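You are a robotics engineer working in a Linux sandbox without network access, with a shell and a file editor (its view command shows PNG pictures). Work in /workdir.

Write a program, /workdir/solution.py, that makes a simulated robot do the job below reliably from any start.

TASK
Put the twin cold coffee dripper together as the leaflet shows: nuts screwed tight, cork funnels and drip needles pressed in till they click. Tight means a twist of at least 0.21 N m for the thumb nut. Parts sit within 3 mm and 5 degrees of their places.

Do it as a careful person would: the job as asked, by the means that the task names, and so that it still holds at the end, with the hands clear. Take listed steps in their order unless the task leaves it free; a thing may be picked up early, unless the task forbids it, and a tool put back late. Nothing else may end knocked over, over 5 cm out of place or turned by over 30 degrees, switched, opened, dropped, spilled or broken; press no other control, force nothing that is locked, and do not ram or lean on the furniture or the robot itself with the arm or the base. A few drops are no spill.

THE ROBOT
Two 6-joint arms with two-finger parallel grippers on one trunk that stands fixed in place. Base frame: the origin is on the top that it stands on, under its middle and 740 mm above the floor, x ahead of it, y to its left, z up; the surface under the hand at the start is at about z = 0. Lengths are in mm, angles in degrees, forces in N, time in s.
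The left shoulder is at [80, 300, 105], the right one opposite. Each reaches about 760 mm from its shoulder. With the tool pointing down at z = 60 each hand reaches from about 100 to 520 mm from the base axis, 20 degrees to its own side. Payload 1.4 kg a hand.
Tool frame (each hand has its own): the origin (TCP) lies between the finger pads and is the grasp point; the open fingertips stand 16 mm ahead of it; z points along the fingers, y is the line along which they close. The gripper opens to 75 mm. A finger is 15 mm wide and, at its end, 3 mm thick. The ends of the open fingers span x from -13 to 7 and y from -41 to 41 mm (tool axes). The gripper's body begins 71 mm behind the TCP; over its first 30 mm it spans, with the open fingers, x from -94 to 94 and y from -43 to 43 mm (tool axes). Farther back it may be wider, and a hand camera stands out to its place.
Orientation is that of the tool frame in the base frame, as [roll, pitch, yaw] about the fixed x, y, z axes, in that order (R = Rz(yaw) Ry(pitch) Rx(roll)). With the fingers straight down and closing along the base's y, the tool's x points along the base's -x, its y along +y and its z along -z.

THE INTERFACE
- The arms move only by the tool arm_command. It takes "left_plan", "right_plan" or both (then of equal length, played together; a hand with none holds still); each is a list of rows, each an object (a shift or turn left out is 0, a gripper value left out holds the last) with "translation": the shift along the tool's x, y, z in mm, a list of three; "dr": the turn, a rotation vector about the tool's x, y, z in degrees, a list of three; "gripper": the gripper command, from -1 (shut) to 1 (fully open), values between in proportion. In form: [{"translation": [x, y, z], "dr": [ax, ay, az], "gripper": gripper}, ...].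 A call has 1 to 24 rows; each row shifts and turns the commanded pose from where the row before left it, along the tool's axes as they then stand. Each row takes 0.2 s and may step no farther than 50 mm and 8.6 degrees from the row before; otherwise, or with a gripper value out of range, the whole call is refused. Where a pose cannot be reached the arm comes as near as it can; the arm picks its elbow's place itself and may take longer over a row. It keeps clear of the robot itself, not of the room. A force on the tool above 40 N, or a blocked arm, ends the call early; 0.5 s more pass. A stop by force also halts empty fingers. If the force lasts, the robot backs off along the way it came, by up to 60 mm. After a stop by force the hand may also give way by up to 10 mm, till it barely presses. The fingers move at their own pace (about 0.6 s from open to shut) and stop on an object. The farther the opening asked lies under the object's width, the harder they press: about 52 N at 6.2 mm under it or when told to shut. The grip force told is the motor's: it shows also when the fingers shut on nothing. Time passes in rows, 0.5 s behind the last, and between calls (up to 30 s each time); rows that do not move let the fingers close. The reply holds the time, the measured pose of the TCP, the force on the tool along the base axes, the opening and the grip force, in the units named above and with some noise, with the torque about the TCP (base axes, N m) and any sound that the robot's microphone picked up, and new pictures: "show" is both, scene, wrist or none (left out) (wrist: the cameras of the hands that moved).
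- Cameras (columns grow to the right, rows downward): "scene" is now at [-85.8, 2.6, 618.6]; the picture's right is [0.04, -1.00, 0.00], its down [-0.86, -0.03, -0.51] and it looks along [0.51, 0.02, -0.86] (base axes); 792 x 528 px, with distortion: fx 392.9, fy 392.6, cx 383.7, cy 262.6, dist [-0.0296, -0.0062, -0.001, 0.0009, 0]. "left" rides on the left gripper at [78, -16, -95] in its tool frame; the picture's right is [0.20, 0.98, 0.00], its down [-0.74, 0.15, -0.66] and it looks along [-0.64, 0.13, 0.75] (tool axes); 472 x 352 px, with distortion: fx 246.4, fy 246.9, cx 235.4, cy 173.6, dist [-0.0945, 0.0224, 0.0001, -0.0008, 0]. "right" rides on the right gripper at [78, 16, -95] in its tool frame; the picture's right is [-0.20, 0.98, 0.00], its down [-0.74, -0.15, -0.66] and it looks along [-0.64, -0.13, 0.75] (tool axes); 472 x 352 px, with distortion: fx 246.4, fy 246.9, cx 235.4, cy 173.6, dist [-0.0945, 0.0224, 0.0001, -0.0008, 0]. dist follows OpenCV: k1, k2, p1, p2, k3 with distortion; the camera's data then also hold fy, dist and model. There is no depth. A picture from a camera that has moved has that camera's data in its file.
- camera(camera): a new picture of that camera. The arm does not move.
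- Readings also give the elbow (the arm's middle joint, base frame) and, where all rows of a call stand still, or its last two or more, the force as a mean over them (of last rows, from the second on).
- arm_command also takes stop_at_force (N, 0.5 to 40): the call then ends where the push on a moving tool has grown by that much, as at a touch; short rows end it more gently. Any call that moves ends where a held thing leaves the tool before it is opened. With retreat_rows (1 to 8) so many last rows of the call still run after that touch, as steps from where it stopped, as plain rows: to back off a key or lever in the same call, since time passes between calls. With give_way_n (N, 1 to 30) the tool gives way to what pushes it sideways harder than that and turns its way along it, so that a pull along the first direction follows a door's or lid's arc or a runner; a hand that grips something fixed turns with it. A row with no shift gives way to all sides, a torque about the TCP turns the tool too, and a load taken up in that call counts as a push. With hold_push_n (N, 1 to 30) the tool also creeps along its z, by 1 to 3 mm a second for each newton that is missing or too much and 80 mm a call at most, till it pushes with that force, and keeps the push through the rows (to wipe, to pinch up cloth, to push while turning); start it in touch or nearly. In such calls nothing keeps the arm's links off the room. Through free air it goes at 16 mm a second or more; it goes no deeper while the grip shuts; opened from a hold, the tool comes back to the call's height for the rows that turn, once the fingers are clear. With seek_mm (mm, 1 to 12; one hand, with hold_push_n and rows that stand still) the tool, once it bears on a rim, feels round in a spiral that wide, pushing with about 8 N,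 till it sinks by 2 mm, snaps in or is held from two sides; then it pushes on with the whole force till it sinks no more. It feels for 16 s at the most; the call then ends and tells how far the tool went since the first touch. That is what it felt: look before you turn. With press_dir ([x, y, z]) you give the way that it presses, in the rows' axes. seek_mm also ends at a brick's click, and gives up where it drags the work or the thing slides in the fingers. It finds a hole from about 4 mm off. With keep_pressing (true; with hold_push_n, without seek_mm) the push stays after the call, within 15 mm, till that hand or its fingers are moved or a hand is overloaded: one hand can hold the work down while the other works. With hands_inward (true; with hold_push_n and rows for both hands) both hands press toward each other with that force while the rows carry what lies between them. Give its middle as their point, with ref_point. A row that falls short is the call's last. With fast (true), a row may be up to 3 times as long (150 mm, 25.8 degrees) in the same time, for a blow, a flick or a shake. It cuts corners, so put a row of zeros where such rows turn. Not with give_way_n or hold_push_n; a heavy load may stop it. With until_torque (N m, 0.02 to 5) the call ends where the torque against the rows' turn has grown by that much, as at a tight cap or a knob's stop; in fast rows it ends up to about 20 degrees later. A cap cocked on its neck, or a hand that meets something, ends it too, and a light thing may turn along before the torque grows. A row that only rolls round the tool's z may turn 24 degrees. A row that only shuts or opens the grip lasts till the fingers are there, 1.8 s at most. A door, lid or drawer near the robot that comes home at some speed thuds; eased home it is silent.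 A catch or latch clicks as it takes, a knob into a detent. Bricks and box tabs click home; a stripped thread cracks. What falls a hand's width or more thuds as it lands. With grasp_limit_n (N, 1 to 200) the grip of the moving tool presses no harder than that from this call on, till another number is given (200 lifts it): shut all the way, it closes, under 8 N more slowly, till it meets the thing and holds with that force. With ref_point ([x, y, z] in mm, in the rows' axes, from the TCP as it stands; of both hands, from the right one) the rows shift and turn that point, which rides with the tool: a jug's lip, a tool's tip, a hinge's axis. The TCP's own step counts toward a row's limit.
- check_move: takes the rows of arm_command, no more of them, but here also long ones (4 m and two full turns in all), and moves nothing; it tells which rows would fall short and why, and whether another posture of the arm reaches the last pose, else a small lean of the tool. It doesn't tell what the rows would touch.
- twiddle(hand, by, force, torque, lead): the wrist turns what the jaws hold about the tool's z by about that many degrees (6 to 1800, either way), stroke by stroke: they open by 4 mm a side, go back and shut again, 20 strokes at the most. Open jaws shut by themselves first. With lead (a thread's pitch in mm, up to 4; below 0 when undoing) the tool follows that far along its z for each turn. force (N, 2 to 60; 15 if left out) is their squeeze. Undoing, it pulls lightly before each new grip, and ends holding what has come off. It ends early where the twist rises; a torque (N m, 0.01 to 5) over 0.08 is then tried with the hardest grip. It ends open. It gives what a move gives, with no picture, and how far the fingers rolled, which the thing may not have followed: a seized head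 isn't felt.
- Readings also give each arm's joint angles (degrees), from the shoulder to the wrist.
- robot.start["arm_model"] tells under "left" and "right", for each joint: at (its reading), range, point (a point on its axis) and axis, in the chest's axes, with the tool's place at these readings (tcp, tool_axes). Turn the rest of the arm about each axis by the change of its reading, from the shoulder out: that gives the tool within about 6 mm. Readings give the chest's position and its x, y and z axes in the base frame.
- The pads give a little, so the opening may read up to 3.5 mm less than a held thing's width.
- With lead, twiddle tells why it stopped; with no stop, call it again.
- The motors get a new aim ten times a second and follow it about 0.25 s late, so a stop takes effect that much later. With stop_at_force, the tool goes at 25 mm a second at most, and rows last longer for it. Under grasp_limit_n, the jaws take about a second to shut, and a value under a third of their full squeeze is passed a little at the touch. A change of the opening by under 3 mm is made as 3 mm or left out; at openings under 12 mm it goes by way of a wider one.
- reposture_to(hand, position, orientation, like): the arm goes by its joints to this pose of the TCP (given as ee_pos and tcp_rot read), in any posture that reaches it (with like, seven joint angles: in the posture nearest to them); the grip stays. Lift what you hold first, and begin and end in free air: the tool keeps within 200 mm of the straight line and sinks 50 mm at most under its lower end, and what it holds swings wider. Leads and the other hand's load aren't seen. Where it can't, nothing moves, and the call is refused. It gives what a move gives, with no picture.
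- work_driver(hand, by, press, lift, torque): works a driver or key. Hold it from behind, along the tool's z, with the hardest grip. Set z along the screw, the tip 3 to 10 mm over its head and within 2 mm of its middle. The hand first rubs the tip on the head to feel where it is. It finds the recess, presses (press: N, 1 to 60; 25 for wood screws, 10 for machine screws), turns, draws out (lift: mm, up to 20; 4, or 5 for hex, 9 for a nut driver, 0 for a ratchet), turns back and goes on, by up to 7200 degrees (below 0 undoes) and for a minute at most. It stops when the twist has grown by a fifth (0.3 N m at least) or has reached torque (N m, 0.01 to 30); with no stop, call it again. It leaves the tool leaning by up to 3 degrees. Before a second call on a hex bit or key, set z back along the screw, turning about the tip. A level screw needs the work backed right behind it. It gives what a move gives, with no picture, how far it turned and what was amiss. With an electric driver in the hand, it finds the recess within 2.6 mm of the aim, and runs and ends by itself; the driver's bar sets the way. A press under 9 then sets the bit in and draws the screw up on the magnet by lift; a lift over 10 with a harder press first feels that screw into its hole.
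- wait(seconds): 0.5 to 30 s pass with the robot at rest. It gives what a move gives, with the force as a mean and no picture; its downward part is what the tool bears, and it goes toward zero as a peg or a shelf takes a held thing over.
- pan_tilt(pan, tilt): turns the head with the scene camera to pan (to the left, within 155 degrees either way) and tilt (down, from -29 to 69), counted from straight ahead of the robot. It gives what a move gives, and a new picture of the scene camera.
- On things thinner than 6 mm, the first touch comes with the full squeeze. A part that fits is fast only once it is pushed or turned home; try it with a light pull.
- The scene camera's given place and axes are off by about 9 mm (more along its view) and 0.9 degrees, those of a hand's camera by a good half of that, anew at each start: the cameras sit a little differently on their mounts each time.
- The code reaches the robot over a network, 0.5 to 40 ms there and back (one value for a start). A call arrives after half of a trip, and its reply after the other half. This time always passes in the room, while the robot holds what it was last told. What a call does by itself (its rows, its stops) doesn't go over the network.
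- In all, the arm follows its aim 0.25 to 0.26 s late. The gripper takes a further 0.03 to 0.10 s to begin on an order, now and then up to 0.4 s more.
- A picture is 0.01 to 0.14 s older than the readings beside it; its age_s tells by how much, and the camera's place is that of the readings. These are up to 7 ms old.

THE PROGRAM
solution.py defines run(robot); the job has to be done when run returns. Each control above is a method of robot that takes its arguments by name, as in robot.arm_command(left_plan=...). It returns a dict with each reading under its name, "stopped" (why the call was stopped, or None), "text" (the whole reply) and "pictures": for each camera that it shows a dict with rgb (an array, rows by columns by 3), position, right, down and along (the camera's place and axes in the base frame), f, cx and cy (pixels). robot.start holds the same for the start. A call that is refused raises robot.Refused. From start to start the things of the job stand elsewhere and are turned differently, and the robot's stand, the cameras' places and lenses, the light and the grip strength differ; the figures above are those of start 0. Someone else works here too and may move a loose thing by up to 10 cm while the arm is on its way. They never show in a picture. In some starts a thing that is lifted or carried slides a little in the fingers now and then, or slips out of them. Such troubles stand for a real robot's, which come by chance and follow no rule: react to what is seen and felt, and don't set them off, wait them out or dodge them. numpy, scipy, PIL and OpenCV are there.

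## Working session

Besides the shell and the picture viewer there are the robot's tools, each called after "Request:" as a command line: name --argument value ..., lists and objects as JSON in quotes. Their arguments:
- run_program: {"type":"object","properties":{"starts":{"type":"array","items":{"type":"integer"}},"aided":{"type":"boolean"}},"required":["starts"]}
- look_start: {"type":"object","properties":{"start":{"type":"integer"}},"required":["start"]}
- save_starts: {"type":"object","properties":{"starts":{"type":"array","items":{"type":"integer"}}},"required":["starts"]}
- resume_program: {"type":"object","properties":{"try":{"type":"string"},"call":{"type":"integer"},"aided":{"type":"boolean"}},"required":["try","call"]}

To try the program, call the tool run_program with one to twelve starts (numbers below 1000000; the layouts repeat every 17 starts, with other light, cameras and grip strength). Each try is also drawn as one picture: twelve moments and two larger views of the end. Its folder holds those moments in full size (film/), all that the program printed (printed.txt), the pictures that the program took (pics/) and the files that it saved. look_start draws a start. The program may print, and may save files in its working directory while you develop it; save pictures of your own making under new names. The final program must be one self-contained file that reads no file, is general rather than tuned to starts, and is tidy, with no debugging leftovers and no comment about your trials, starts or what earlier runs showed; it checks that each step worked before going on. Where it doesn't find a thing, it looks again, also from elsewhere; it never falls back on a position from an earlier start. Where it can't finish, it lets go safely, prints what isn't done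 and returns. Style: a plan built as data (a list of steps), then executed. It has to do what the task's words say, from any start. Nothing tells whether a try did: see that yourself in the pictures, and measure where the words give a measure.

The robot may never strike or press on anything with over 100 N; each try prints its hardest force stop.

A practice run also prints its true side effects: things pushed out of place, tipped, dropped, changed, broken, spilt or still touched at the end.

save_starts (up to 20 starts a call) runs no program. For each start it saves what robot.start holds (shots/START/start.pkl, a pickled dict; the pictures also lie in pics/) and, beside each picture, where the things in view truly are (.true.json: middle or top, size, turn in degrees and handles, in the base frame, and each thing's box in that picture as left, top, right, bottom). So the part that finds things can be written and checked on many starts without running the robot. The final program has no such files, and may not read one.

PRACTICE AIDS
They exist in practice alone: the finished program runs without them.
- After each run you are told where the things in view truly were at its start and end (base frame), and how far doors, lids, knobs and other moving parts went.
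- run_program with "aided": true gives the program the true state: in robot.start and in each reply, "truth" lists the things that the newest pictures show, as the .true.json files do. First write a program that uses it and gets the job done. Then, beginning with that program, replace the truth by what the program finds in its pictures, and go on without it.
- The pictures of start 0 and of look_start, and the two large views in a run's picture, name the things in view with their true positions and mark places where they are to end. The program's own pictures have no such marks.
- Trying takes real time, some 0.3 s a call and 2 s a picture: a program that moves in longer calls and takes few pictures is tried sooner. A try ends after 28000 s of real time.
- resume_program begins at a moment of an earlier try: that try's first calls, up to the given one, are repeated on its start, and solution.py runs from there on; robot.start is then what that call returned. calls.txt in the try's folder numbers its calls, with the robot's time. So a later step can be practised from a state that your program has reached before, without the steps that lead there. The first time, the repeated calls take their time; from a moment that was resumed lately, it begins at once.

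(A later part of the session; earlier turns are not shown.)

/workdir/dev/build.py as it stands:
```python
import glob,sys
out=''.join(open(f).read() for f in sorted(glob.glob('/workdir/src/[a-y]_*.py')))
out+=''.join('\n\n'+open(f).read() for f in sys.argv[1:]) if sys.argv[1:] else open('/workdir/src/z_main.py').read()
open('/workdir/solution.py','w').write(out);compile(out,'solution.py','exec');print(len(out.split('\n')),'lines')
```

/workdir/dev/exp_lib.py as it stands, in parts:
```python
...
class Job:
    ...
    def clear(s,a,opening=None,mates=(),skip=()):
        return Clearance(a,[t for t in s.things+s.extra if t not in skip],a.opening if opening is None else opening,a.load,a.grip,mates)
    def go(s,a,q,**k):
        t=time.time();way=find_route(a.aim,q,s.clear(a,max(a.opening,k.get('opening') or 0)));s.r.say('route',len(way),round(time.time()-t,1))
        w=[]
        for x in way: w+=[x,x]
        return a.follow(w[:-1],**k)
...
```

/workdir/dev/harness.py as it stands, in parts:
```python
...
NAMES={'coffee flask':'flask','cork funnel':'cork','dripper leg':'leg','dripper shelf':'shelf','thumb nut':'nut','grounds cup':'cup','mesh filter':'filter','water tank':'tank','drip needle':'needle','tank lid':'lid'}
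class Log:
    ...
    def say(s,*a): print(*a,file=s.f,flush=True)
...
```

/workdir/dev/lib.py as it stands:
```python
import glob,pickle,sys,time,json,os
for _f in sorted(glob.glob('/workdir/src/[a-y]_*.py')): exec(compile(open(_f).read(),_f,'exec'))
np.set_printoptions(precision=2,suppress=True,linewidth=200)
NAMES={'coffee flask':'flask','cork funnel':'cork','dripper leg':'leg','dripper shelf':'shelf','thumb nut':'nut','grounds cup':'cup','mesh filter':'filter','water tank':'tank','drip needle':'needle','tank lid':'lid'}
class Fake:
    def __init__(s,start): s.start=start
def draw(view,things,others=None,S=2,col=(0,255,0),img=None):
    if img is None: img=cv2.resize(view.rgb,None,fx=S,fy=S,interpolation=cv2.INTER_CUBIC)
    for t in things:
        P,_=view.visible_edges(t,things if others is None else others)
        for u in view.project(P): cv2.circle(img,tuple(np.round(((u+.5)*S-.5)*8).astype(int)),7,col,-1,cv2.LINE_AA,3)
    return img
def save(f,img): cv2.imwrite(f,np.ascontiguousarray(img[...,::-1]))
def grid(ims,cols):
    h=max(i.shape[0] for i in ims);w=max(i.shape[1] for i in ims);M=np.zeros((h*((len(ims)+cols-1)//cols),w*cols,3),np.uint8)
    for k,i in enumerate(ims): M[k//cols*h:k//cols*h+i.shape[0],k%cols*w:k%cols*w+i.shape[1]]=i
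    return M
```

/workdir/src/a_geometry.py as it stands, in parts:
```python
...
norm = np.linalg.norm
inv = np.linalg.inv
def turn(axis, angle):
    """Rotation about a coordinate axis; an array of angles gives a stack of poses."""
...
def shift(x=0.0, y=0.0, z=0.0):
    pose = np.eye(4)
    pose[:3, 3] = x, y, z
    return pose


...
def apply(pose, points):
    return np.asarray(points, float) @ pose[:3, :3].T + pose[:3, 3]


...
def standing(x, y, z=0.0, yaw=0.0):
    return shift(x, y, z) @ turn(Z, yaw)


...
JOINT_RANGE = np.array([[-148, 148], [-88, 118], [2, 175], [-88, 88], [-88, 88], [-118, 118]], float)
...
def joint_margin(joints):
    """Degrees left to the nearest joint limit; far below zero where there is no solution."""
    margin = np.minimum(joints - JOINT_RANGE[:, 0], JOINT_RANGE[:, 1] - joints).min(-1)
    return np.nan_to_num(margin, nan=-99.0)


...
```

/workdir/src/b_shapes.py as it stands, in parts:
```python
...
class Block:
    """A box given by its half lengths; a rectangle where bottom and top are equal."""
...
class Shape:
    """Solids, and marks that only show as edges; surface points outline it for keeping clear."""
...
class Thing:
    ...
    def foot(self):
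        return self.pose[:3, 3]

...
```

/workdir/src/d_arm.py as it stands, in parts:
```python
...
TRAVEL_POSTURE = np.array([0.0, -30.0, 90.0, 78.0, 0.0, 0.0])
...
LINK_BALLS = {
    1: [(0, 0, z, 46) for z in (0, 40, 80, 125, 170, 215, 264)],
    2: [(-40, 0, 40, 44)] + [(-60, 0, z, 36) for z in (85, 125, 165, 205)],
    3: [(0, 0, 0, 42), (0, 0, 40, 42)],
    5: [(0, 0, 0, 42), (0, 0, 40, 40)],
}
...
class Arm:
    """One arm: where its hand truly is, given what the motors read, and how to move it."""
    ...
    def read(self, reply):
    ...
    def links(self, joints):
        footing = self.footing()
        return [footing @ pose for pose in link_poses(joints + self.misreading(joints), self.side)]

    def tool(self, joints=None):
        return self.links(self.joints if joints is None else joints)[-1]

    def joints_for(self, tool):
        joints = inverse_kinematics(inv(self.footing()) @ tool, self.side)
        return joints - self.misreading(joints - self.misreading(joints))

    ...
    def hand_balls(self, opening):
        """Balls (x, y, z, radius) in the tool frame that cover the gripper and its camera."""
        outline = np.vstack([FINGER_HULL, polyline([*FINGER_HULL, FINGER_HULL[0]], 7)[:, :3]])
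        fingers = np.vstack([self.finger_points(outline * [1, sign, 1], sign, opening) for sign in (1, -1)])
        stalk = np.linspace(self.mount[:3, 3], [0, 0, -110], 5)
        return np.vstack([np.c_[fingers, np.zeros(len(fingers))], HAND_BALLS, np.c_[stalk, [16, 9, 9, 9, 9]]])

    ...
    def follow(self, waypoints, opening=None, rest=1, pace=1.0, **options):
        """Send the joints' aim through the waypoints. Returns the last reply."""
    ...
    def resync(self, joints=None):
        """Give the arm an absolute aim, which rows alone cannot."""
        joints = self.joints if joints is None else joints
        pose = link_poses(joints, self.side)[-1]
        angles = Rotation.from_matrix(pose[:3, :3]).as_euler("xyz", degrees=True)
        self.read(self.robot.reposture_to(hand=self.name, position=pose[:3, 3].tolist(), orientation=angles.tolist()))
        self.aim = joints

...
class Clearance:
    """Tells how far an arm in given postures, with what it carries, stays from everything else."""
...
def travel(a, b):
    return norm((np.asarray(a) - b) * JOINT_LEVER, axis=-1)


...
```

View /tmp/m.png

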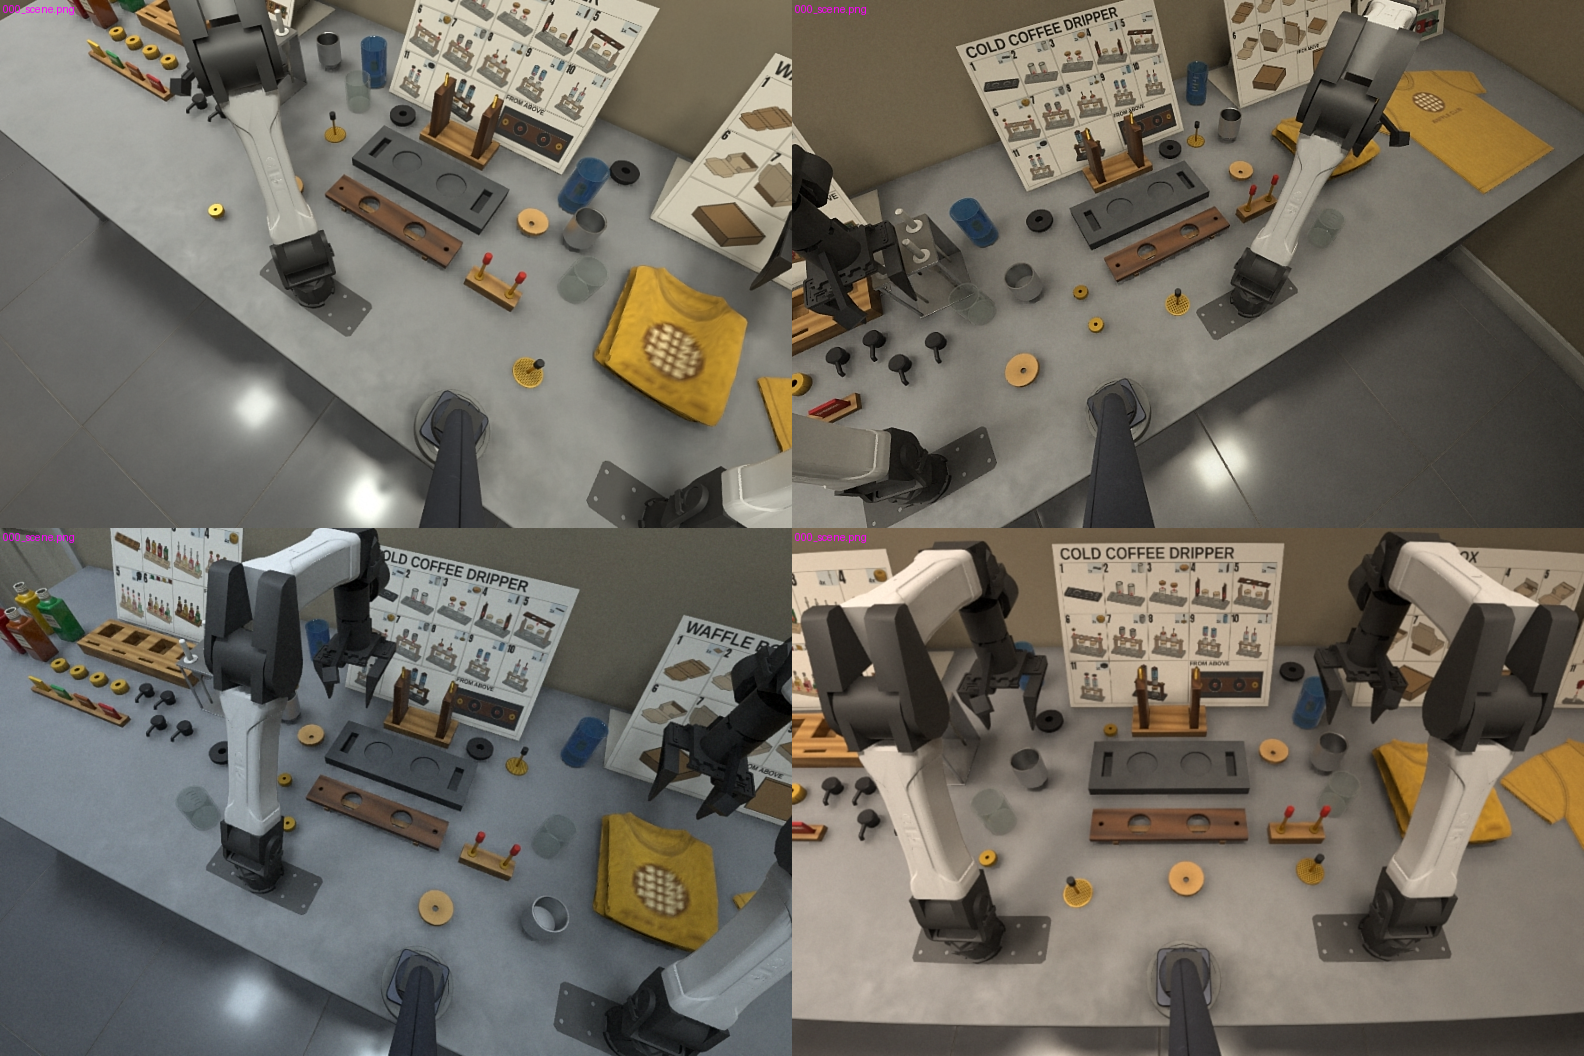

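```bash
cd /workdir && cat > /tmp/p1.py <<'EOF'
exec(open('/workdir/dev/lib.py').read())
st=pickle.load(open('shots/0/start.pkl','rb'));a=Arm(Fake(st),'left')
print([k for k in st])
print(a.tool(TRAVEL_POSTURE).round(2))
eye=np.array([-86,0,618.]);G=np.stack(np.meshgrid(np.arange(40,680,10.),np.arange(0,670,10.),[0.]),-1).reshape(-1,3)
for q in ([120,10,70,70,0,0],[140,10,70,70,0,0],[140,30,60,70,0,0],[120,30,60,70,0,0],[100,10,70,70,0,0],[90,-30,90,78,0,0],[0,-60,60,78,0,0],[0,-80,80,78,0,0],[0,-80,170,0,0,0],[-30,-70,30,40,0,0],[0,-70,10,60,0,0]):
    q=np.array(q,float);L=a.links(q)
    B=np.vstack([np.c_[apply(L[k],np.array(b)[:,:3]),np.array(b)[:,3]] for k,b in LINK_BALLS.items()]+[np.c_[apply(L[6],a.hand_balls(75)[:,:3]),a.hand_balls(75)[:,3]+8],[[60,300,30,50],[60,300,70,50]]])
    d=G-eye;d/=norm(d,axis=1)[:,None];c=B[:,:3]-eye
    dist=np.sqrt(np.maximum((c*c).sum(1)[None]-(d@c.T)**2,0));hid=(dist<B[:,3]).any(1)
    print(q,hid.sum(),L[6][:3,3].round(),L[2][:3,3].round(),(B[:,2]-B[:,3])[14:-2].min().round(), Clearance(a,[],75)(q))
for s in range(17):
    st=pickle.load(open(f'shots/{s}/start.pkl','rb'));print(s,st['head pan, tilt'],np.round(st['pictures']['scene']['position']),st['left_ee_pos'],st['right_ee_pos'])
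EOF
python3 /tmp/p1.py
```

```text
['stopped', 'text', 'clock', 'left_ee_pos', 'left_tcp_rot', 'left_contact_force', 'left_moment', 'left_grip_width', 'left_gripper_force', 'left_joint angles', 'left_elbow', 'right_ee_pos', 'right_tcp_rot', 'right_contact_force', 'right_moment', 'right_grip_width', 'right_gripper_force', 'right_joint angles', 'right_elbow', 'chest position', 'chest axes', 'head pan, tilt', 'pictures', 'arm_model']
[[ -0.75   0.     0.66 255.75]
 [  0.     1.     0.   300.  ]
 [ -0.66   0.    -0.75 297.71]
 [  0.     0.     0.     1.  ]]
[120.  10.  70.  70.   0.   0.] 514 [-129.  627.  232.] [ 26. 359. 365.] 207.0 [59.1]
[140.  10.  70.  70.   0.   0.] 493 [-229.  542.  232.] [  8. 343. 365.] 207.0 [59.1]
[140.  30.  60.  70.   0.   0.] 334 [-274.  580.  148.] [-58. 399. 332.] 122.0 [59.1]
[120.  30.  60.  70.   0.   0.] 409 [-158.  678.  148.] [-17. 434. 332.] 122.0 [59.1]
[100.  10.  70.  70.   0.   0.] 525 [ -5. 671. 232.] [ 48. 367. 365.] 207.0 [59.1]
[ 90. -30.  90.  78.   0.   0.] 1008 [ 60. 496. 298.] [ 60. 188. 334.] 274.0 [59.1]
[  0. -60.  60.  78.   0.   0.] 213 [ 33. 300. 484.] [-150.  300.  235.] 365.0 [59.1]
[  0. -80.  80.  78.   0.   0.] 220 [  2. 300. 398.] [-180.  300.  149.] 279.0 [59.1]
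[  0. -80. 170.   0.   0.   0.] 996 [304. 300. 161.] [-180.  300.  150.] 61.0 [17.08]
[-30. -70.  30.  40.   0.   0.] 225 [-282.  497.  579.] [-138.  415.  192.] 370.0 [59.1]
[  0. -70.  10.  60.   0.   0.] 201 [-372.  300.  500.] [-169.  300.  192.] 291.0 [59.1]
0 [2.0, 59.1] [-86.   3. 619.] [394.8, 296.3, 116.6] [397.9, -296.4, 120.8]
1 [6.9, 51.2] [-77.  10. 630.] [395.9, 296.0, 111.8] [398.1, -296.1, 124.7]
2 [10.6, 59.1] [-87.  14. 619.] [396.1, 296.1, 115.5] [397.2, -296.2, 121.1]
3 [35.4, 61.4] [-102.   41.  616.] [218.2, 617.0, 109.6] [395.2, -296.0, 123.2]
4 [-9.5, 50.4] [-76. -14. 631.] [386.2, 221.5, 137.0] [397.0, -296.5, 120.6]
5 [20.6, 58.3] [-90.  26. 620.] [187.9, 627.9, 113.2] [398.8, -296.6, 120.5]
6 [-30.5, 59.6] [-97. -37. 618.] [298.1, 243.0, 128.4] [188.7, -627.7, 118.2]
7 [22.9, 57.0] [-89.  30. 622.] [396.8, 295.7, 124.8] [396.7, -295.7, 121.6]
8 [7.9, 59.2] [-87.  10. 618.] [393.9, 296.3, 115.5] [397.0, -295.8, 121.0]
9 [26.5, 53.9] [-88.  36. 626.] [160.2, 541.4, 124.8] [397.3, -296.0, 120.8]
10 [-0.1, 56.5] [-82.  -0. 622.] [397.3, 295.6, 108.8] [397.4, -296.1, 120.5]
11 [7.1, 60.5] [-88.   9. 617.] [396.8, 296.0, 120.9] [397.1, -296.1, 126.3]
12 [20.2, 61.1] [-93.  25. 616.] [396.9, 295.9, 115.7] [397.0, -296.4, 121.2]
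13 [26.6, 52.3] [-86.  37. 628.] [188.8, 628.1, 120.2] [397.4, -296.2, 125.5]
14 [19.3, 52.0] [-82.  28. 628.] [159.9, 541.8, 124.9] [397.3, -296.2, 120.8]
15 [21.3, 61.2] [-93.  26. 616.] [396.3, 296.4, 115.2] [397.4, -296.1, 120.8]
16 [26.8, 54.0] [-88.  36. 626.] [188.0, 627.9, 107.0] [398.5, -296.1, 120.5]
```

```bash
cd /workdir && cat > dev/e8.py <<'EOF'
PARK=np.array([0,-60,60,78,0,0.])
def viewpoints(arm,target,distance):
    az,el,roll=(g.ravel() for g in np.meshgrid(np.arange(0,360,20.),[35.,50,65,80],np.arange(0,360,30.)))
    cam=shift(*target)@turn(Z,az)@turn(Y,90+el)@shift(z=-distance)@turn(Z,roll)@turn(X,-15)
    return arm.joints_for(cam@inv(arm.mount)),el
def experiment(r,j):
    for a in j.arms.values():
        a.resync();a.follow([np.r_[a.aim[0],(a.aim[1:]+PARK[1:])/2],PARK],opening=75)
    seen=[]
    o=r.camera(camera='scene');seen+=o['truth']
    for p in (-40,40,0): seen+=r.pan_tilt(pan=p,tilt=55)['truth']
    y0=[t for t in seen if t['name']=='dripper shelf'][0]['centre'][1]
    j.things=[Thing('base',standing(370,y0)),Thing('leg rack',standing(490,y0)),Thing('needle rack',standing(230,y0-215))]
    for t in seen:
        c=t['centre'];k=NAMES[t['name']]
        if not any(x.kind==k and norm(x.foot[:2]-c[:2])<5 for x in j.things): j.things.append(Thing(k,standing(c[0],c[1],t['foot_top_z'][0])))
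    j.extra=[Thing('board',standing(640,y0),Shape([Block(80,1200,0,330)])),Thing('stand',standing(430,y0+425),Shape([Block(65,65,0,210)])),Thing('x',standing(400,y0+1000),Shape([Block(300,300,0,260)])),Thing('low',standing(400,y0),Shape([Block(300,1200,0,70)]))]
    rng=np.random.default_rng(int(abs(r.start['head pan, tilt'][0])*10))
    for a in j.arms.values():
        done=[]
        targets=[(np.array([370,y0,20.]),d) for d in (340,300,260)]
        near=[t for t in j.things if t.kind not in('base','leg rack','needle rack','leg','shelf','needle') and np.hypot(t.foot[0]-60,t.foot[1]-300*a.side)<480]
        targets+=[(near[i].foot+[0,0,20],220) for i in rng.permutation(len(near))[:3]]
        for target,d in targets:
            for dd in (d,d+50,d+100):
                q,el=viewpoints(a,target,dd);ok=joint_margin(q)>4;q,el=q[ok],el[ok]
                if not len(q): continue
                c=j.clear(a,75)(q);sc=el*.5-.03*travel(q,a.aim)-1000*(c<35)
                if done and d>220: sc+=.6*np.minimum(np.min([norm((q-x)[:,3:],axis=1) for x in done],0),70)
                i=sc.argmax()
                if sc[i]>-500: break
            else: r.say('no view',target);continue
            r.say('view',a.name,target,dd,q[i],el[i],c[i]);done.append(q[i])
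            j.go(a,q[i],rest=2,show='wrist')
        j.go(a,PARK)
EOF
python3 dev/build.py dev/harness.py dev/exp_lib.py dev/e8.py
```

```text
959 lines
```

Request:
run_program --starts '[0,1,2,3,4,5,6,7,8]' --aided true

```text
start 0: the program ran to its end; ended at 51 s after 18 calls; force stops 0; side effects: none; picture: runs/033_start0/film.png
truly, at the start (base frame, mm): dripper shelf middle [245.0, -30.0, 17.0], turned -90.0 degrees; dripper leg middle [490.0, 20.0, 76.0], turned -90.0 degrees; coffee flask middle [113.0, -52.0, 36.0], turned -65.0 degrees; grounds cup middle [398.0, 277.0, 34.0], turned -13.0 degrees; mesh filter middle [231.0, 335.0, 30.0], turned 12.0 degrees; water tank middle [506.0, 275.0, 48.0], turned -175.0 degrees; tank lid middle [464.0, 172.0, 8.0], turned 104.0 degrees; dripper leg middle [490.0, -80.0, 76.0], turned -90.0 degrees; coffee flask middle [235.0, -333.0, 36.0], turned -85.0 degrees; grounds cup middle [339.0, -254.0, 34.0], turned -24.0 degrees; mesh filter middle [132.0, -232.0, 30.0], turned -8.0 degrees; water tank middle [653.0, -326.0, 48.0], turned -99.0 degrees; tank lid middle [477.0, -155.0, 8.0], turned -170.0 degrees; cork funnel middle [106.0, 101.0, 8.0], turned 166.0 degrees; thumb nut middle [200.0, 244.0, 8.0], turned -12.0 degrees; drip needle middle [230.0, -217.0, 52.0], turned 90.0 degrees
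truly, at the end (base frame, mm): dripper shelf middle [245.0, -30.0, 17.0], turned -90.0 degrees; dripper leg middle [490.0, 20.0, 76.0], turned -90.0 degrees; coffee flask middle [113.0, -52.0, 36.0], turned -65.0 degrees; grounds cup middle [398.0, 277.0, 34.0], turned -13.0 degrees; mesh filter middle [231.0, 335.0, 30.0], turned 12.0 degrees; water tank middle [506.0, 275.0, 48.0], turned -175.0 degrees; tank lid middle [464.0, 172.0, 8.0], turned 104.0 degrees; dripper leg middle [490.0, -80.0, 76.0], turned -90.0 degrees; coffee flask middle [235.0, -333.0, 36.0], turned -85.0 degrees; grounds cup middle [339.0, -254.0, 34.0], turned -24.0 degrees; mesh filter middle [132.0, -232.0, 30.0], turned -8.0 degrees; water tank middle [653.0, -326.0, 48.0], turned -99.0 degrees; tank lid middle [477.0, -155.0, 8.0], turned -170.0 degrees; cork funnel middle [106.0, 101.0, 8.0], turned 166.0 degrees; thumb nut middle [200.0, 244.0, 8.0], turned -12.0 degrees; drip needle middle [230.0, -217.0, 52.0], turned 90.0 degrees
CRASH

start 1: the program ran to its end; ended at 66 s after 22 calls; force stops 0; side effects: none; picture: runs/033_start1/film.png
truly, at the start (base frame, mm): dripper shelf middle [245.0, 70.0, 17.0], turned -90.0 degrees; dripper leg middle [490.0, 120.0, 76.0], turned -90.0 degrees; coffee flask middle [147.0, 184.0, 36.0], turned -118.0 degrees; grounds cup middle [475.0, 242.0, 34.0], turned -118.0 degrees; mesh filter middle [391.0, 309.0, 30.0], turned 91.0 degrees; water tank middle [492.0, 355.0, 48.0], turned 171.0 degrees; dripper leg middle [490.0, 20.0, 76.0], turned -90.0 degrees; coffee flask middle [131.0, -148.0, 36.0], turned -85.0 degrees; grounds cup middle [316.0, -143.0, 34.0], turned -120.0 degrees; mesh filter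 middle [425.0, -168.0, 30.0], turned -16.0 degrees; water tank middle [473.0, -77.0, 48.0], turned -8.0 degrees; tank lid middle [291.0, -237.0, 8.0], turned -163.0 degrees; cork funnel middle [284.0, 276.0, 8.0], turned 101.0 degrees; thumb nut middle [199.0, 304.0, 8.0], turned 66.0 degrees; drip needle middle [230.0, -117.0, 52.0], turned 90.0 degrees; cork funnel middle [619.0, -220.0, 8.0], turned -66.0 degrees
truly, at the end (base frame, mm): dripper shelf middle [245.0, 70.0, 17.0], turned -90.0 degrees; dripper leg middle [490.0, 120.0, 76.0], turned -90.0 degrees; coffee flask middle [147.0, 184.0, 36.0], turned -118.0 degrees; grounds cup middle [475.0, 242.0, 34.0], turned -118.0 degrees; mesh filter middle [391.0, 309.0, 30.0], turned 91.0 degrees; water tank middle [492.0, 355.0, 48.0], turned 171.0 degrees; tank lid middle [249.0, 461.0, 8.0], turned 173.0 degrees; dripper leg middle [490.0, 20.0, 76.0], turned -90.0 degrees; coffee flask middle [131.0, -148.0, 36.0], turned -85.0 degrees; grounds cup middle [316.0, -143.0, 34.0], turned -120.0 degrees; mesh filter middle [425.0, -168.0, 30.0], turned -16.0 degrees; water tank middle [473.0, -77.0, 48.0], turned -8.0 degrees; tank lid middle [291.0, -237.0, 8.0], turned -163.0 degrees; cork funnel middle [284.0, 276.0, 8.0], turned 101.0 degrees; thumb nut middle [199.0, 304.0, 8.0], turned 66.0 degrees; drip needle middle [230.0, -117.0, 52.0], turned 90.0 degrees

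start 2: the program ran to its end; ended at 81 s after 25 calls; force stops 0; side effects: none; picture: runs/033_start2/film.png
truly, at the start (base frame, mm): dripper shelf middle [245.0, 70.0, 17.0], turned -90.0 degrees; dripper leg middle [490.0, 120.0, 76.0], turned -90.0 degrees; coffee flask middle [132.0, 145.0, 36.0], turned 112.0 degrees; grounds cup middle [560.0, 452.0, 34.0], turned -27.0 degrees; mesh filter middle [481.0, 207.0, 30.0], turned 110.0 degrees; water tank middle [289.0, 406.0, 48.0], turned -1.0 degrees; tank lid middle [273.0, 300.0, 8.0], turned -64.0 degrees; dripper leg middle [490.0, 20.0, 76.0], turned -90.0 degrees; coffee flask middle [673.0, -226.0, 36.0], turned 113.0 degrees; grounds cup middle [480.0, -226.0, 34.0], turned 100.0 degrees; mesh filter middle [576.0, -207.0, 30.0], turned 156.0 degrees; water tank middle [334.0, -258.0, 48.0], turned -173.0 degrees; tank lid middle [372.0, -126.0, 8.0], turned 105.0 degrees; cork funnel middle [166.0, 247.0, 8.0], turned -10.0 degrees; thumb nut middle [455.0, 301.0, 8.0], turned -140.0 degrees; drip needle middle [230.0, -117.0, 52.0], turned 90.0 degrees
truly, at the end (base frame, mm): dripper shelf middle [245.0, 70.0, 17.0], turned -90.0 degrees; dripper leg middle [490.0, 120.0, 76.0], turned -90.0 degrees; coffee flask middle [132.0, 145.0, 36.0], turned 112.0 degrees; grounds cup middle [560.0, 452.0, 34.0], turned -27.0 degrees; mesh filter middle [481.0, 207.0, 30.0], turned 110.0 degrees; water tank middle [289.0, 406.0, 48.0], turned -1.0 degrees; tank lid middle [273.0, 300.0, 8.0], turned -64.0 degrees; dripper leg middle [490.0, 20.0, 76.0], turned -90.0 degrees; coffee flask middle [673.0, -226.0, 36.0], turned 113.0 degrees; grounds cup middle [480.0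, -226.0, 34.0], turned 100.0 degrees; mesh filter middle [576.0, -207.0, 30.0], turned 156.0 degrees; water tank middle [334.0, -258.0, 48.0], turned -173.0 degrees; tank lid middle [372.0, -126.0, 8.0], turned 105.0 degrees; cork funnel middle [166.0, 247.0, 8.0], turned -10.0 degrees; thumb nut middle [455.0, 301.0, 8.0], turned -140.0 degrees; drip needle middle [230.0, -117.0, 52.0], turned 90.0 degrees

start 3: the program ran to its end; ended at 41 s after 15 calls; force stops 0; side effects: none; picture: runs/033_start3/film.png
truly, at the start (base frame, mm): dripper shelf middle [245.0, 270.0, 17.0], turned -90.0 degrees; dripper leg middle [490.0, 320.0, 76.0], turned -90.0 degrees; coffee flask middle [464.0, 511.0, 36.0], turned -108.0 degrees; grounds cup middle [537.0, 651.0, 34.0], turned 123.0 degrees; mesh filter middle [361.0, 496.0, 30.0], turned 90.0 degrees; water tank middle [549.0, 530.0, 48.0], turned 88.0 degrees; tank lid middle [484.0, 407.0, 8.0], turned -155.0 degrees; dripper leg middle [490.0, 220.0, 76.0], turned -90.0 degrees; coffee flask middle [314.0, -58.0, 36.0], turned 2.0 degrees; grounds cup middle [407.0, -22.0, 34.0], turned -90.0 degrees; mesh filter middle [141.0, -57.0, 30.0], turned 78.0 degrees; water tank middle [485.0, 17.0, 48.0], turned 166.0 degrees; tank lid middle [610.0, -41.0, 8.0], turned 166.0 degrees; cork funnel middle [193.0, 475.0, 8.0], turned 160.0 degrees; drip needle middle [230.0, 83.0, 52.0], turned 90.0 degrees; cork funnel middle [392.0, 58.0, 8.0], turned 76.0 degrees
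truly, at the end (base frame, mm): dripper shelf middle [245.0, 270.0, 17.0], turned -90.0 degrees; dripper leg middle [490.0, 320.0, 76.0], turned -90.0 degrees; coffee flask middle [464.0, 511.0, 36.0], turned -108.0 degrees; grounds cup middle [537.0, 651.0, 34.0], turned 123.0 degrees; mesh filter middle [361.0, 496.0, 30.0], turned 90.0 degrees; water tank middle [549.0, 530.0, 48.0], turned 88.0 degrees; tank lid middle [484.0, 407.0, 8.0], turned -155.0 degrees; dripper leg middle [490.0, 220.0, 76.0], turned -90.0 degrees; coffee flask middle [314.0, -58.0, 36.0], turned 2.0 degrees; grounds cup middle [407.0, -22.0, 34.0], turned -90.0 degrees; mesh filter middle [141.0, -57.0, 30.0], turned 78.0 degrees; water tank middle [485.0, 17.0, 48.0], turned 166.0 degrees; tank lid middle [610.0, -41.0, 8.0], turned 166.0 degrees; cork funnel middle [193.0, 475.0, 8.0], turned 160.0 degrees; thumb nut middle [123.0, 422.0, 8.0], turned -67.0 degrees; drip needle middle [230.0, 83.0, 52.0], turned 90.0 degrees
CRASH

start 4: the program ran to its end; ended at 72 s after 24 calls; force stops 0; side effects: none; picture: runs/033_start4/film.png
truly, at the start (base frame, mm): dripper shelf middle [245.0, -80.0, 17.0], turned -90.0 degrees; dripper leg middle [490.0, -30.0, 76.0], turned -90.0 degrees; coffee flask middle [274.0, 268.0, 36.0], turned 177.0 degrees; grounds cup middle [497.0, 208.0, 34.0], turned -56.0 degrees; mesh filter middle [482.0, 76.0, 30.0], turned -47.0 degrees; water tank middle [660.0, 225.0, 48.0], turned 151.0 degrees; tank lid middle [389.0, 198.0, 8.0], turned 87.0 degrees; dripper leg middle [490.0, -130.0, 76.0], turned -90.0 degrees; coffee flask middle [167.0, -215.0, 36.0], turned 7.0 degrees; grounds cup middle [380.0, -333.0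, 34.0], turned -174.0 degrees; mesh filter middle [668.0, -372.0, 30.0], turned 4.0 degrees; water tank middle [479.0, -393.0, 48.0], turned 137.0 degrees; tank lid middle [482.0, -277.0, 8.0], turned 91.0 degrees; cork funnel middle [147.0, 57.0, 8.0], turned -114.0 degrees; thumb nut middle [148.0, 136.0, 8.0], turned -143.0 degrees; drip needle middle [230.0, -267.0, 52.0], turned 90.0 degrees
truly, at the end (base frame, mm): dripper shelf middle [245.0, -80.0, 17.0], turned -90.0 degrees; dripper leg middle [490.0, -30.0, 76.0], turned -90.0 degrees; coffee flask middle [274.0, 268.0, 36.0], turned 177.0 degrees; grounds cup middle [497.0, 208.0, 34.0], turned -56.0 degrees; mesh filter middle [482.0, 76.0, 30.0], turned -47.0 degrees; water tank middle [660.0, 225.0, 48.0], turned 151.0 degrees; tank lid middle [389.0, 198.0, 8.0], turned 87.0 degrees; dripper leg middle [490.0, -130.0, 76.0], turned -90.0 degrees; coffee flask middle [167.0, -215.0, 36.0], turned 7.0 degrees; grounds cup middle [380.0, -333.0, 34.0], turned -174.0 degrees; mesh filter middle [668.0, -372.0, 30.0], turned 4.0 degrees; water tank middle [479.0, -393.0, 48.0], turned 137.0 degrees; tank lid middle [482.0, -277.0, 8.0], turned 91.0 degrees; cork funnel middle [147.0, 57.0, 8.0], turned -114.0 degrees; thumb nut middle [148.0, 136.0, 8.0], turned -143.0 degrees; drip needle middle [230.0, -267.0, 52.0], turned 90.0 degrees

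start 5: the program ran to its end; ended at 4 s after 2 calls; force stops 0; side effects: none; picture: runs/033_start5/film.png
truly, at the start (base frame, mm): dripper shelf middle [245.0, 270.0, 17.0], turned -90.0 degrees; dripper leg middle [490.0, 320.0, 76.0], turned -90.0 degrees; coffee flask middle [131.0, 473.0, 36.0], turned -120.0 degrees; grounds cup middle [317.0, 470.0, 34.0], turned 31.0 degrees; mesh filter middle [567.0, 651.0, 30.0], turned -126.0 degrees; water tank middle [486.0, 585.0, 48.0], turned -97.0 degrees; tank lid middle [406.0, 470.0, 8.0], turned -89.0 degrees; dripper leg middle [490.0, 220.0, 76.0], turned -90.0 degrees; coffee flask middle [359.0, -44.0, 36.0], turned 30.0 degrees; grounds cup middle [387.0, 54.0, 34.0], turned 128.0 degrees; mesh filter middle [299.0, 46.0, 30.0], turned -25.0 degrees; water tank middle [588.0, -4.0, 48.0], turned -177.0 degrees; tank lid middle [480.0, 44.0, 8.0], turned 106.0 degrees; cork funnel middle [275.0, 566.0, 8.0], turned -76.0 degrees; thumb nut middle [489.0, 483.0, 8.0], turned 27.0 degrees; drip needle middle [230.0, 83.0, 52.0], turned 90.0 degrees
truly, at the end (base frame, mm): dripper shelf middle [245.0, 270.0, 17.0], turned -90.0 degrees; dripper leg middle [490.0, 320.0, 76.0], turned -90.0 degrees; coffee flask middle [131.0, 473.0, 36.0], turned -120.0 degrees; grounds cup middle [317.0, 470.0, 34.0], turned 31.0 degrees; mesh filter middle [567.0, 651.0, 30.0], turned -126.0 degrees; water tank middle [486.0, 585.0, 48.0], turned -97.0 degrees; tank lid middle [406.0, 470.0, 8.0], turned -89.0 degrees; dripper leg middle [490.0, 220.0, 76.0], turned -90.0 degrees; coffee flask middle [359.0, -44.0, 36.0], turned 30.0 degrees; grounds cup middle [387.0, 54.0, 34.0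], turned 128.0 degrees; mesh filter middle [299.0, 46.0, 30.0], turned -25.0 degrees; water tank middle [588.0, -4.0, 48.0], turned -177.0 degrees; tank lid middle [480.0, 44.0, 8.0], turned 106.0 degrees; cork funnel middle [275.0, 566.0, 8.0], turned -76.0 degrees; thumb nut middle [489.0, 483.0, 8.0], turned 27.0 degrees; drip needle middle [230.0, 83.0, 52.0], turned 90.0 degrees
CRASH

start 6: the program ran to its end; ended at 9 s after 4 calls; force stops 0; side effects: none; picture: runs/033_start6/film.png
truly, at the start (base frame, mm): dripper shelf middle [245.0, -230.0, 17.0], turned -90.0 degrees; dripper leg middle [490.0, -180.0, 76.0], turned -90.0 degrees; coffee flask middle [292.0, 150.0, 36.0], turned -19.0 degrees; grounds cup middle [287.0, 54.0, 34.0], turned 3.0 degrees; mesh filter middle [122.0, -179.0, 30.0], turned -45.0 degrees; water tank middle [461.0, 97.0, 48.0], turned 34.0 degrees; tank lid middle [436.0, -18.0, 8.0], turned 61.0 degrees; dripper leg middle [490.0, -280.0, 76.0], turned -90.0 degrees; coffee flask middle [103.0, -520.0, 36.0], turned 21.0 degrees; grounds cup middle [463.0, -528.0, 34.0], turned 37.0 degrees; mesh filter middle [488.0, -447.0, 30.0], turned 82.0 degrees; water tank middle [633.0, -538.0, 48.0], turned -132.0 degrees; tank lid middle [487.0, -371.0, 8.0], turned 97.0 degrees; cork funnel middle [145.0, 115.0, 8.0], turned -126.0 degrees; thumb nut middle [157.0, -28.0, 8.0], turned 179.0 degrees; drip needle middle [230.0, -417.0, 52.0], turned 90.0 degrees
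truly, at the end (base frame, mm): dripper shelf middle [245.0, -230.0, 17.0], turned -90.0 degrees; dripper leg middle [490.0, -180.0, 76.0], turned -90.0 degrees; coffee flask middle [292.0, 150.0, 36.0], turned -19.0 degrees; grounds cup middle [287.0, 54.0, 34.0], turned 3.0 degrees; mesh filter middle [122.0, -179.0, 30.0], turned -45.0 degrees; water tank middle [461.0, 97.0, 48.0], turned 34.0 degrees; tank lid middle [436.0, -18.0, 8.0], turned 61.0 degrees; dripper leg middle [490.0, -280.0, 76.0], turned -90.0 degrees; coffee flask middle [103.0, -520.0, 36.0], turned 21.0 degrees; grounds cup middle [463.0, -528.0, 34.0], turned 37.0 degrees; mesh filter middle [488.0, -447.0, 30.0], turned 82.0 degrees; water tank middle [633.0, -538.0, 48.0], turned -132.0 degrees; tank lid middle [487.0, -371.0, 8.0], turned 97.0 degrees; cork funnel middle [145.0, 115.0, 8.0], turned -126.0 degrees; thumb nut middle [157.0, -28.0, 8.0], turned 179.0 degrees; cork funnel middle [340.0, -481.0, 8.0], turned 172.0 degrees
CRASH

start 7: the program ran to its end; ended at 16 s after 9 calls; force stops 0; side effects: none; picture: runs/033_start7/film.png
truly, at the start (base frame, mm): dripper shelf middle [245.0, 170.0, 17.0], turned -90.0 degrees; dripper leg middle [490.0, 220.0, 76.0], turned -90.0 degrees; coffee flask middle [111.0, 459.0, 36.0], turned 148.0 degrees; grounds cup middle [402.0, 452.0, 34.0], turned -92.0 degrees; mesh filter middle [487.0, 507.0, 30.0], turned 83.0 degrees; water tank middle [610.0, 484.0, 48.0], turned 108.0 degrees; tank lid middle [248.0, 519.0, 8.0], turned -70.0 degrees; dripper leg middle [490.0, 120.0, 76.0], turned -90.0 degrees; coffee flask middle [310.0, -138.0, 36.0], turned 141.0 degrees; grounds cup middle [160.0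, -147.0, 34.0], turned 167.0 degrees; mesh filter middle [467.0, -51.0, 30.0], turned 96.0 degrees; water tank middle [540.0, -157.0, 48.0], turned 34.0 degrees; tank lid middle [475.0, 33.0, 8.0], turned 93.0 degrees; cork funnel middle [363.0, 374.0, 8.0], turned 101.0 degrees; thumb nut middle [157.0, 307.0, 8.0], turned 148.0 degrees; drip needle middle [230.0, -17.0, 52.0], turned 90.0 degrees
truly, at the end (base frame, mm): dripper shelf middle [245.0, 170.0, 17.0], turned -90.0 degrees; dripper leg middle [490.0, 220.0, 76.0], turned -90.0 degrees; coffee flask middle [111.0, 459.0, 36.0], turned 148.0 degrees; grounds cup middle [402.0, 452.0, 34.0], turned -92.0 degrees; mesh filter middle [487.0, 507.0, 30.0], turned 83.0 degrees; water tank middle [610.0, 484.0, 48.0], turned 108.0 degrees; tank lid middle [248.0, 519.0, 8.0], turned -70.0 degrees; dripper leg middle [490.0, 120.0, 76.0], turned -90.0 degrees; coffee flask middle [310.0, -138.0, 36.0], turned 141.0 degrees; grounds cup middle [160.0, -147.0, 34.0], turned 167.0 degrees; mesh filter middle [467.0, -51.0, 30.0], turned 96.0 degrees; water tank middle [540.0, -157.0, 48.0], turned 34.0 degrees; tank lid middle [475.0, 33.0, 8.0], turned 93.0 degrees; cork funnel middle [363.0, 374.0, 8.0], turned 101.0 degrees; thumb nut middle [157.0, 307.0, 8.0], turned 148.0 degrees; drip needle middle [230.0, -17.0, 52.0], turned 90.0 degrees
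CRASH

start 8: the program ran to its end; ended at 8 s after 4 calls; force stops 0; side effects: none; picture: runs/033_start8/film.png
truly, at the start (base frame, mm): dripper shelf middle [245.0, 70.0, 17.0], turned -90.0 degrees; dripper leg middle [490.0, 120.0, 76.0], turned -90.0 degrees; coffee flask middle [494.0, 335.0, 36.0], turned -150.0 degrees; grounds cup middle [478.0, 220.0, 34.0], turned -31.0 degrees; water tank middle [340.0, 349.0, 48.0], turned -116.0 degrees; tank lid middle [607.0, 354.0, 8.0], turned -65.0 degrees; dripper leg middle [490.0, 20.0, 76.0], turned -90.0 degrees; coffee flask middle [320.0, -175.0, 36.0], turned -175.0 degrees; grounds cup middle [159.0, 2.0, 34.0], turned -91.0 degrees; mesh filter middle [625.0, -208.0, 30.0], turned 83.0 degrees; water tank middle [73.0, -97.0, 48.0], turned 117.0 degrees; tank lid middle [445.0, -148.0, 8.0], turned 92.0 degrees; thumb nut middle [66.0, 131.0, 8.0], turned -29.0 degrees; drip needle middle [230.0, -117.0, 52.0], turned 90.0 degrees; cork funnel middle [488.0, -245.0, 8.0], turned 125.0 degrees; thumb nut middle [172.0, 68.0, 8.0], turned -61.0 degrees
truly, at the end (base frame, mm): dripper shelf middle [245.0, 70.0, 17.0], turned -90.0 degrees; dripper leg middle [490.0, 120.0, 76.0], turned -90.0 degrees; coffee flask middle [494.0, 335.0, 36.0], turned -150.0 degrees; grounds cup middle [478.0, 220.0, 34.0], turned -31.0 degrees; mesh filter middle [577.0, 449.0, 30.0], turned 148.0 degrees; water tank middle [340.0, 349.0, 48.0], turned -116.0 degrees; tank lid middle [607.0, 354.0, 8.0], turned -65.0 degrees; dripper leg middle [490.0, 20.0, 76.0], turned -90.0 degrees; coffee flask middle [320.0, -175.0, 36.0], turned -175.0 degrees; grounds cup middle [159.0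, 2.0, 34.0], turned -91.0 degrees; mesh filter middle [625.0, -208.0, 30.0], turned 83.0 degrees; water tank middle [73.0, -97.0, 48.0], turned 117.0 degrees; tank lid middle [445.0, -148.0, 8.0], turned 92.0 degrees; cork funnel middle [176.0, 418.0, 8.0], turned -92.0 degrees; thumb nut middle [66.0, 131.0, 8.0], turned -29.0 degrees; drip needle middle [230.0, -117.0, 52.0], turned 90.0 degrees
CRASH
```

```bash
cd /workdir; for s in 0 3 5 6 7 8; do echo "== $s"; grep -v '^  File\|^    ' runs/033_start$s/log.txt | tail -6 | cut -c1-330; done
```

```text
== 0
  #17 arm_command left t=46.2 real=2.2 rows=2 F=[0.0, -1.3, -0.2] M=[-0.01, 0.05, 0.04] w=75.0 
route 1 0.0
  #18 arm_command left t=50.6 real=3.0 rows=24 F=[0.6, -0.6, -2.5] M=[-0.08, -0.03, 0.09] w=75.0 {'left hand out of reach, approached as far as the arm can': "row 19 (row 19: the arm can't take that pose from this posture; short by 25.0 mm and 6.0 degrees)"}
Traceback (most recent call last):
<run_path>.Trouble: the left arm was stopped: out of reach

== 3
view right [370. 270.  20.] 340 [ 41.68  33.35  63.86  48.   -38.57 108.84] 65.0 55.45677634591149
route 1 0.0
  #15 arm_command right t=41.4 real=2.1 rows=24 F=[-0.9, -0.8, 0.0] M=[-0.05, 0.04, -0.04] w=75.0 {'right hand out of reach, approached as far as the arm can': "row 7 (row 7: the arm can't take that pose from this posture; short by 32.0 mm and 7.0 degrees)"}
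Traceback (most recent call last):
<run_path>.Trouble: the right arm was stopped: out of reach

== 5
  #1 reposture_to left t=0.8 real=0.8 rows=0 F=[0.0, 0.0, 0.1] M=[0.0, 0.02, 0.03] w=75.0 
  #2 arm_command left t=4.3 real=3.4 rows=21 F=[-1.1, -0.3, 2.2] M=[-0.03, 0.04, -0.02] w=75.0 {'left hand out of reach, approached as far as the arm can': 'row 14 (row 14: joint 4 at its end (1 is at the shoulder); short by 25.0 mm and 6.0 degrees)'}
Traceback (most recent call last):
<run_path>.Trouble: the left arm was stopped: out of reach

== 6
  #2 arm_command left t=4.8 real=2.5 rows=15 F=[0.1, 0.3, -0.5] M=[-0.03, -0.05, -0.04] w=75.0 
  #3 reposture_to right t=5.5 real=0.5 rows=0 F=[0.7, 0.1, 0.7] M=[0.02, 0.03, -0.04] w=75.0 
  #4 arm_command right t=9.0 real=3.1 rows=21 F=[-0.5, -0.3, -2.1] M=[0.03, -0.01, -0.06] w=75.0 {'right hand out of reach, approached as far as the arm can': 'row 14 (row 14: joint 4 at its end (1 is at the shoulder); short by 30.0 mm and 6.0 degrees)'}
Traceback (most recent call last):
<run_path>.Trouble: the right arm was stopped: out of reach

== 7
view left [370. 170.  20.] 340 [  -4.02  -16.03  101.67   73.72   19.81 -103.49] 80.0 59.099999999999994
route 1 0.0
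  #9 arm_command left t=16.4 real=2.3 rows=21 F=[-0.8, 0.3, -3.3] M=[-0.01, -0.05, 0.05] w=74.9 {'left hand out of reach, approached as far as the arm can': 'row 8 (row 8: joint 4 at its end (1 is at the shoulder); short by 10.0 mm and 3.0 degrees)'}
Traceback (most recent call last):
<run_path>.Trouble: the left arm was stopped: out of reach

== 8
  #2 arm_command left t=4.8 real=3.2 rows=16 F=[1.1, 0.7, 0.6] M=[0.02, -0.04, 0.0] w=75.0 
  #3 reposture_to right t=5.5 real=0.8 rows=0 F=[-0.3, 0.3, 0.3] M=[0.0, 0.02, 0.01] w=75.0 
  #4 arm_command right t=8.3 real=3.1 rows=16 F=[0.9, 0.1, -0.4] M=[-0.02, -0.02, -0.02] w=75.0 {'right hand out of reach, approached as far as the arm can': "row 11 (row 11: the arm can't take that pose from this posture; short by 23.0 mm and 4.0 degrees)"}
Traceback (most recent call last):
<run_path>.Trouble: the right arm was stopped: out of reach
```

```bash
cd /workdir && python3 - <<'EOF'
import re
p='src/a_geometry.py';s=open(p).read()
s=s.replace('''    """Degrees left to the nearest joint limit; far below zero where there is no solution."""
    margin = np.minimum(joints - JOINT_RANGE[:, 0], JOINT_RANGE[:, 1] - joints).min(-1)
    return np.nan_to_num(margin, nan=-99.0)
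''','''    """Degrees left to the nearest joint limit; below zero where there is no solution or the wrist is over the arm's foot."""
    margin = np.minimum(joints - JOINT_RANGE[:, 0], JOINT_RANGE[:, 1] - joints).min(-1)
    upper, fore, hand = np.moveaxis(np.radians(np.cumsum(joints[..., 1:4], -1)), -1, 0)
    wrist_out = 20 + 264 * np.sin(upper) + 245 * np.sin(fore) - 60 * np.cos(fore) + 74 * np.sin(hand)
    return np.nan_to_num(np.minimum(margin, (wrist_out - 45) / 3), nan=-99.0)
''')
open(p,'w').write(s)
p='dev/e8.py';s=open(p).read()
s=s.replace("PARK=np.array([0,-60,60,78,0,0.])","PARK=lambda a:np.array([135*a.side,20,55,75,0,0.])")
s=s.replace("a.follow([np.r_[a.aim[0],(a.aim[1:]+PARK[1:])/2],PARK],opening=75)","a.follow([np.r_[a.aim[0],TRAVEL_POSTURE[1:]],np.r_[90*a.side,TRAVEL_POSTURE[1:]],PARK(a)],opening=75)")
s=s.replace("j.go(a,PARK)","j.go(a,PARK(a))")
open(p,'w').write(s)
EOF
python3 dev/build.py dev/harness.py dev/exp_lib.py dev/e8.py; rm -rf runs/033_*; du -sh runs; df -h . | tail -1
```

```text
961 lines
390M	runs
/dev/vda        252G  2.3G   79G   3% /
```

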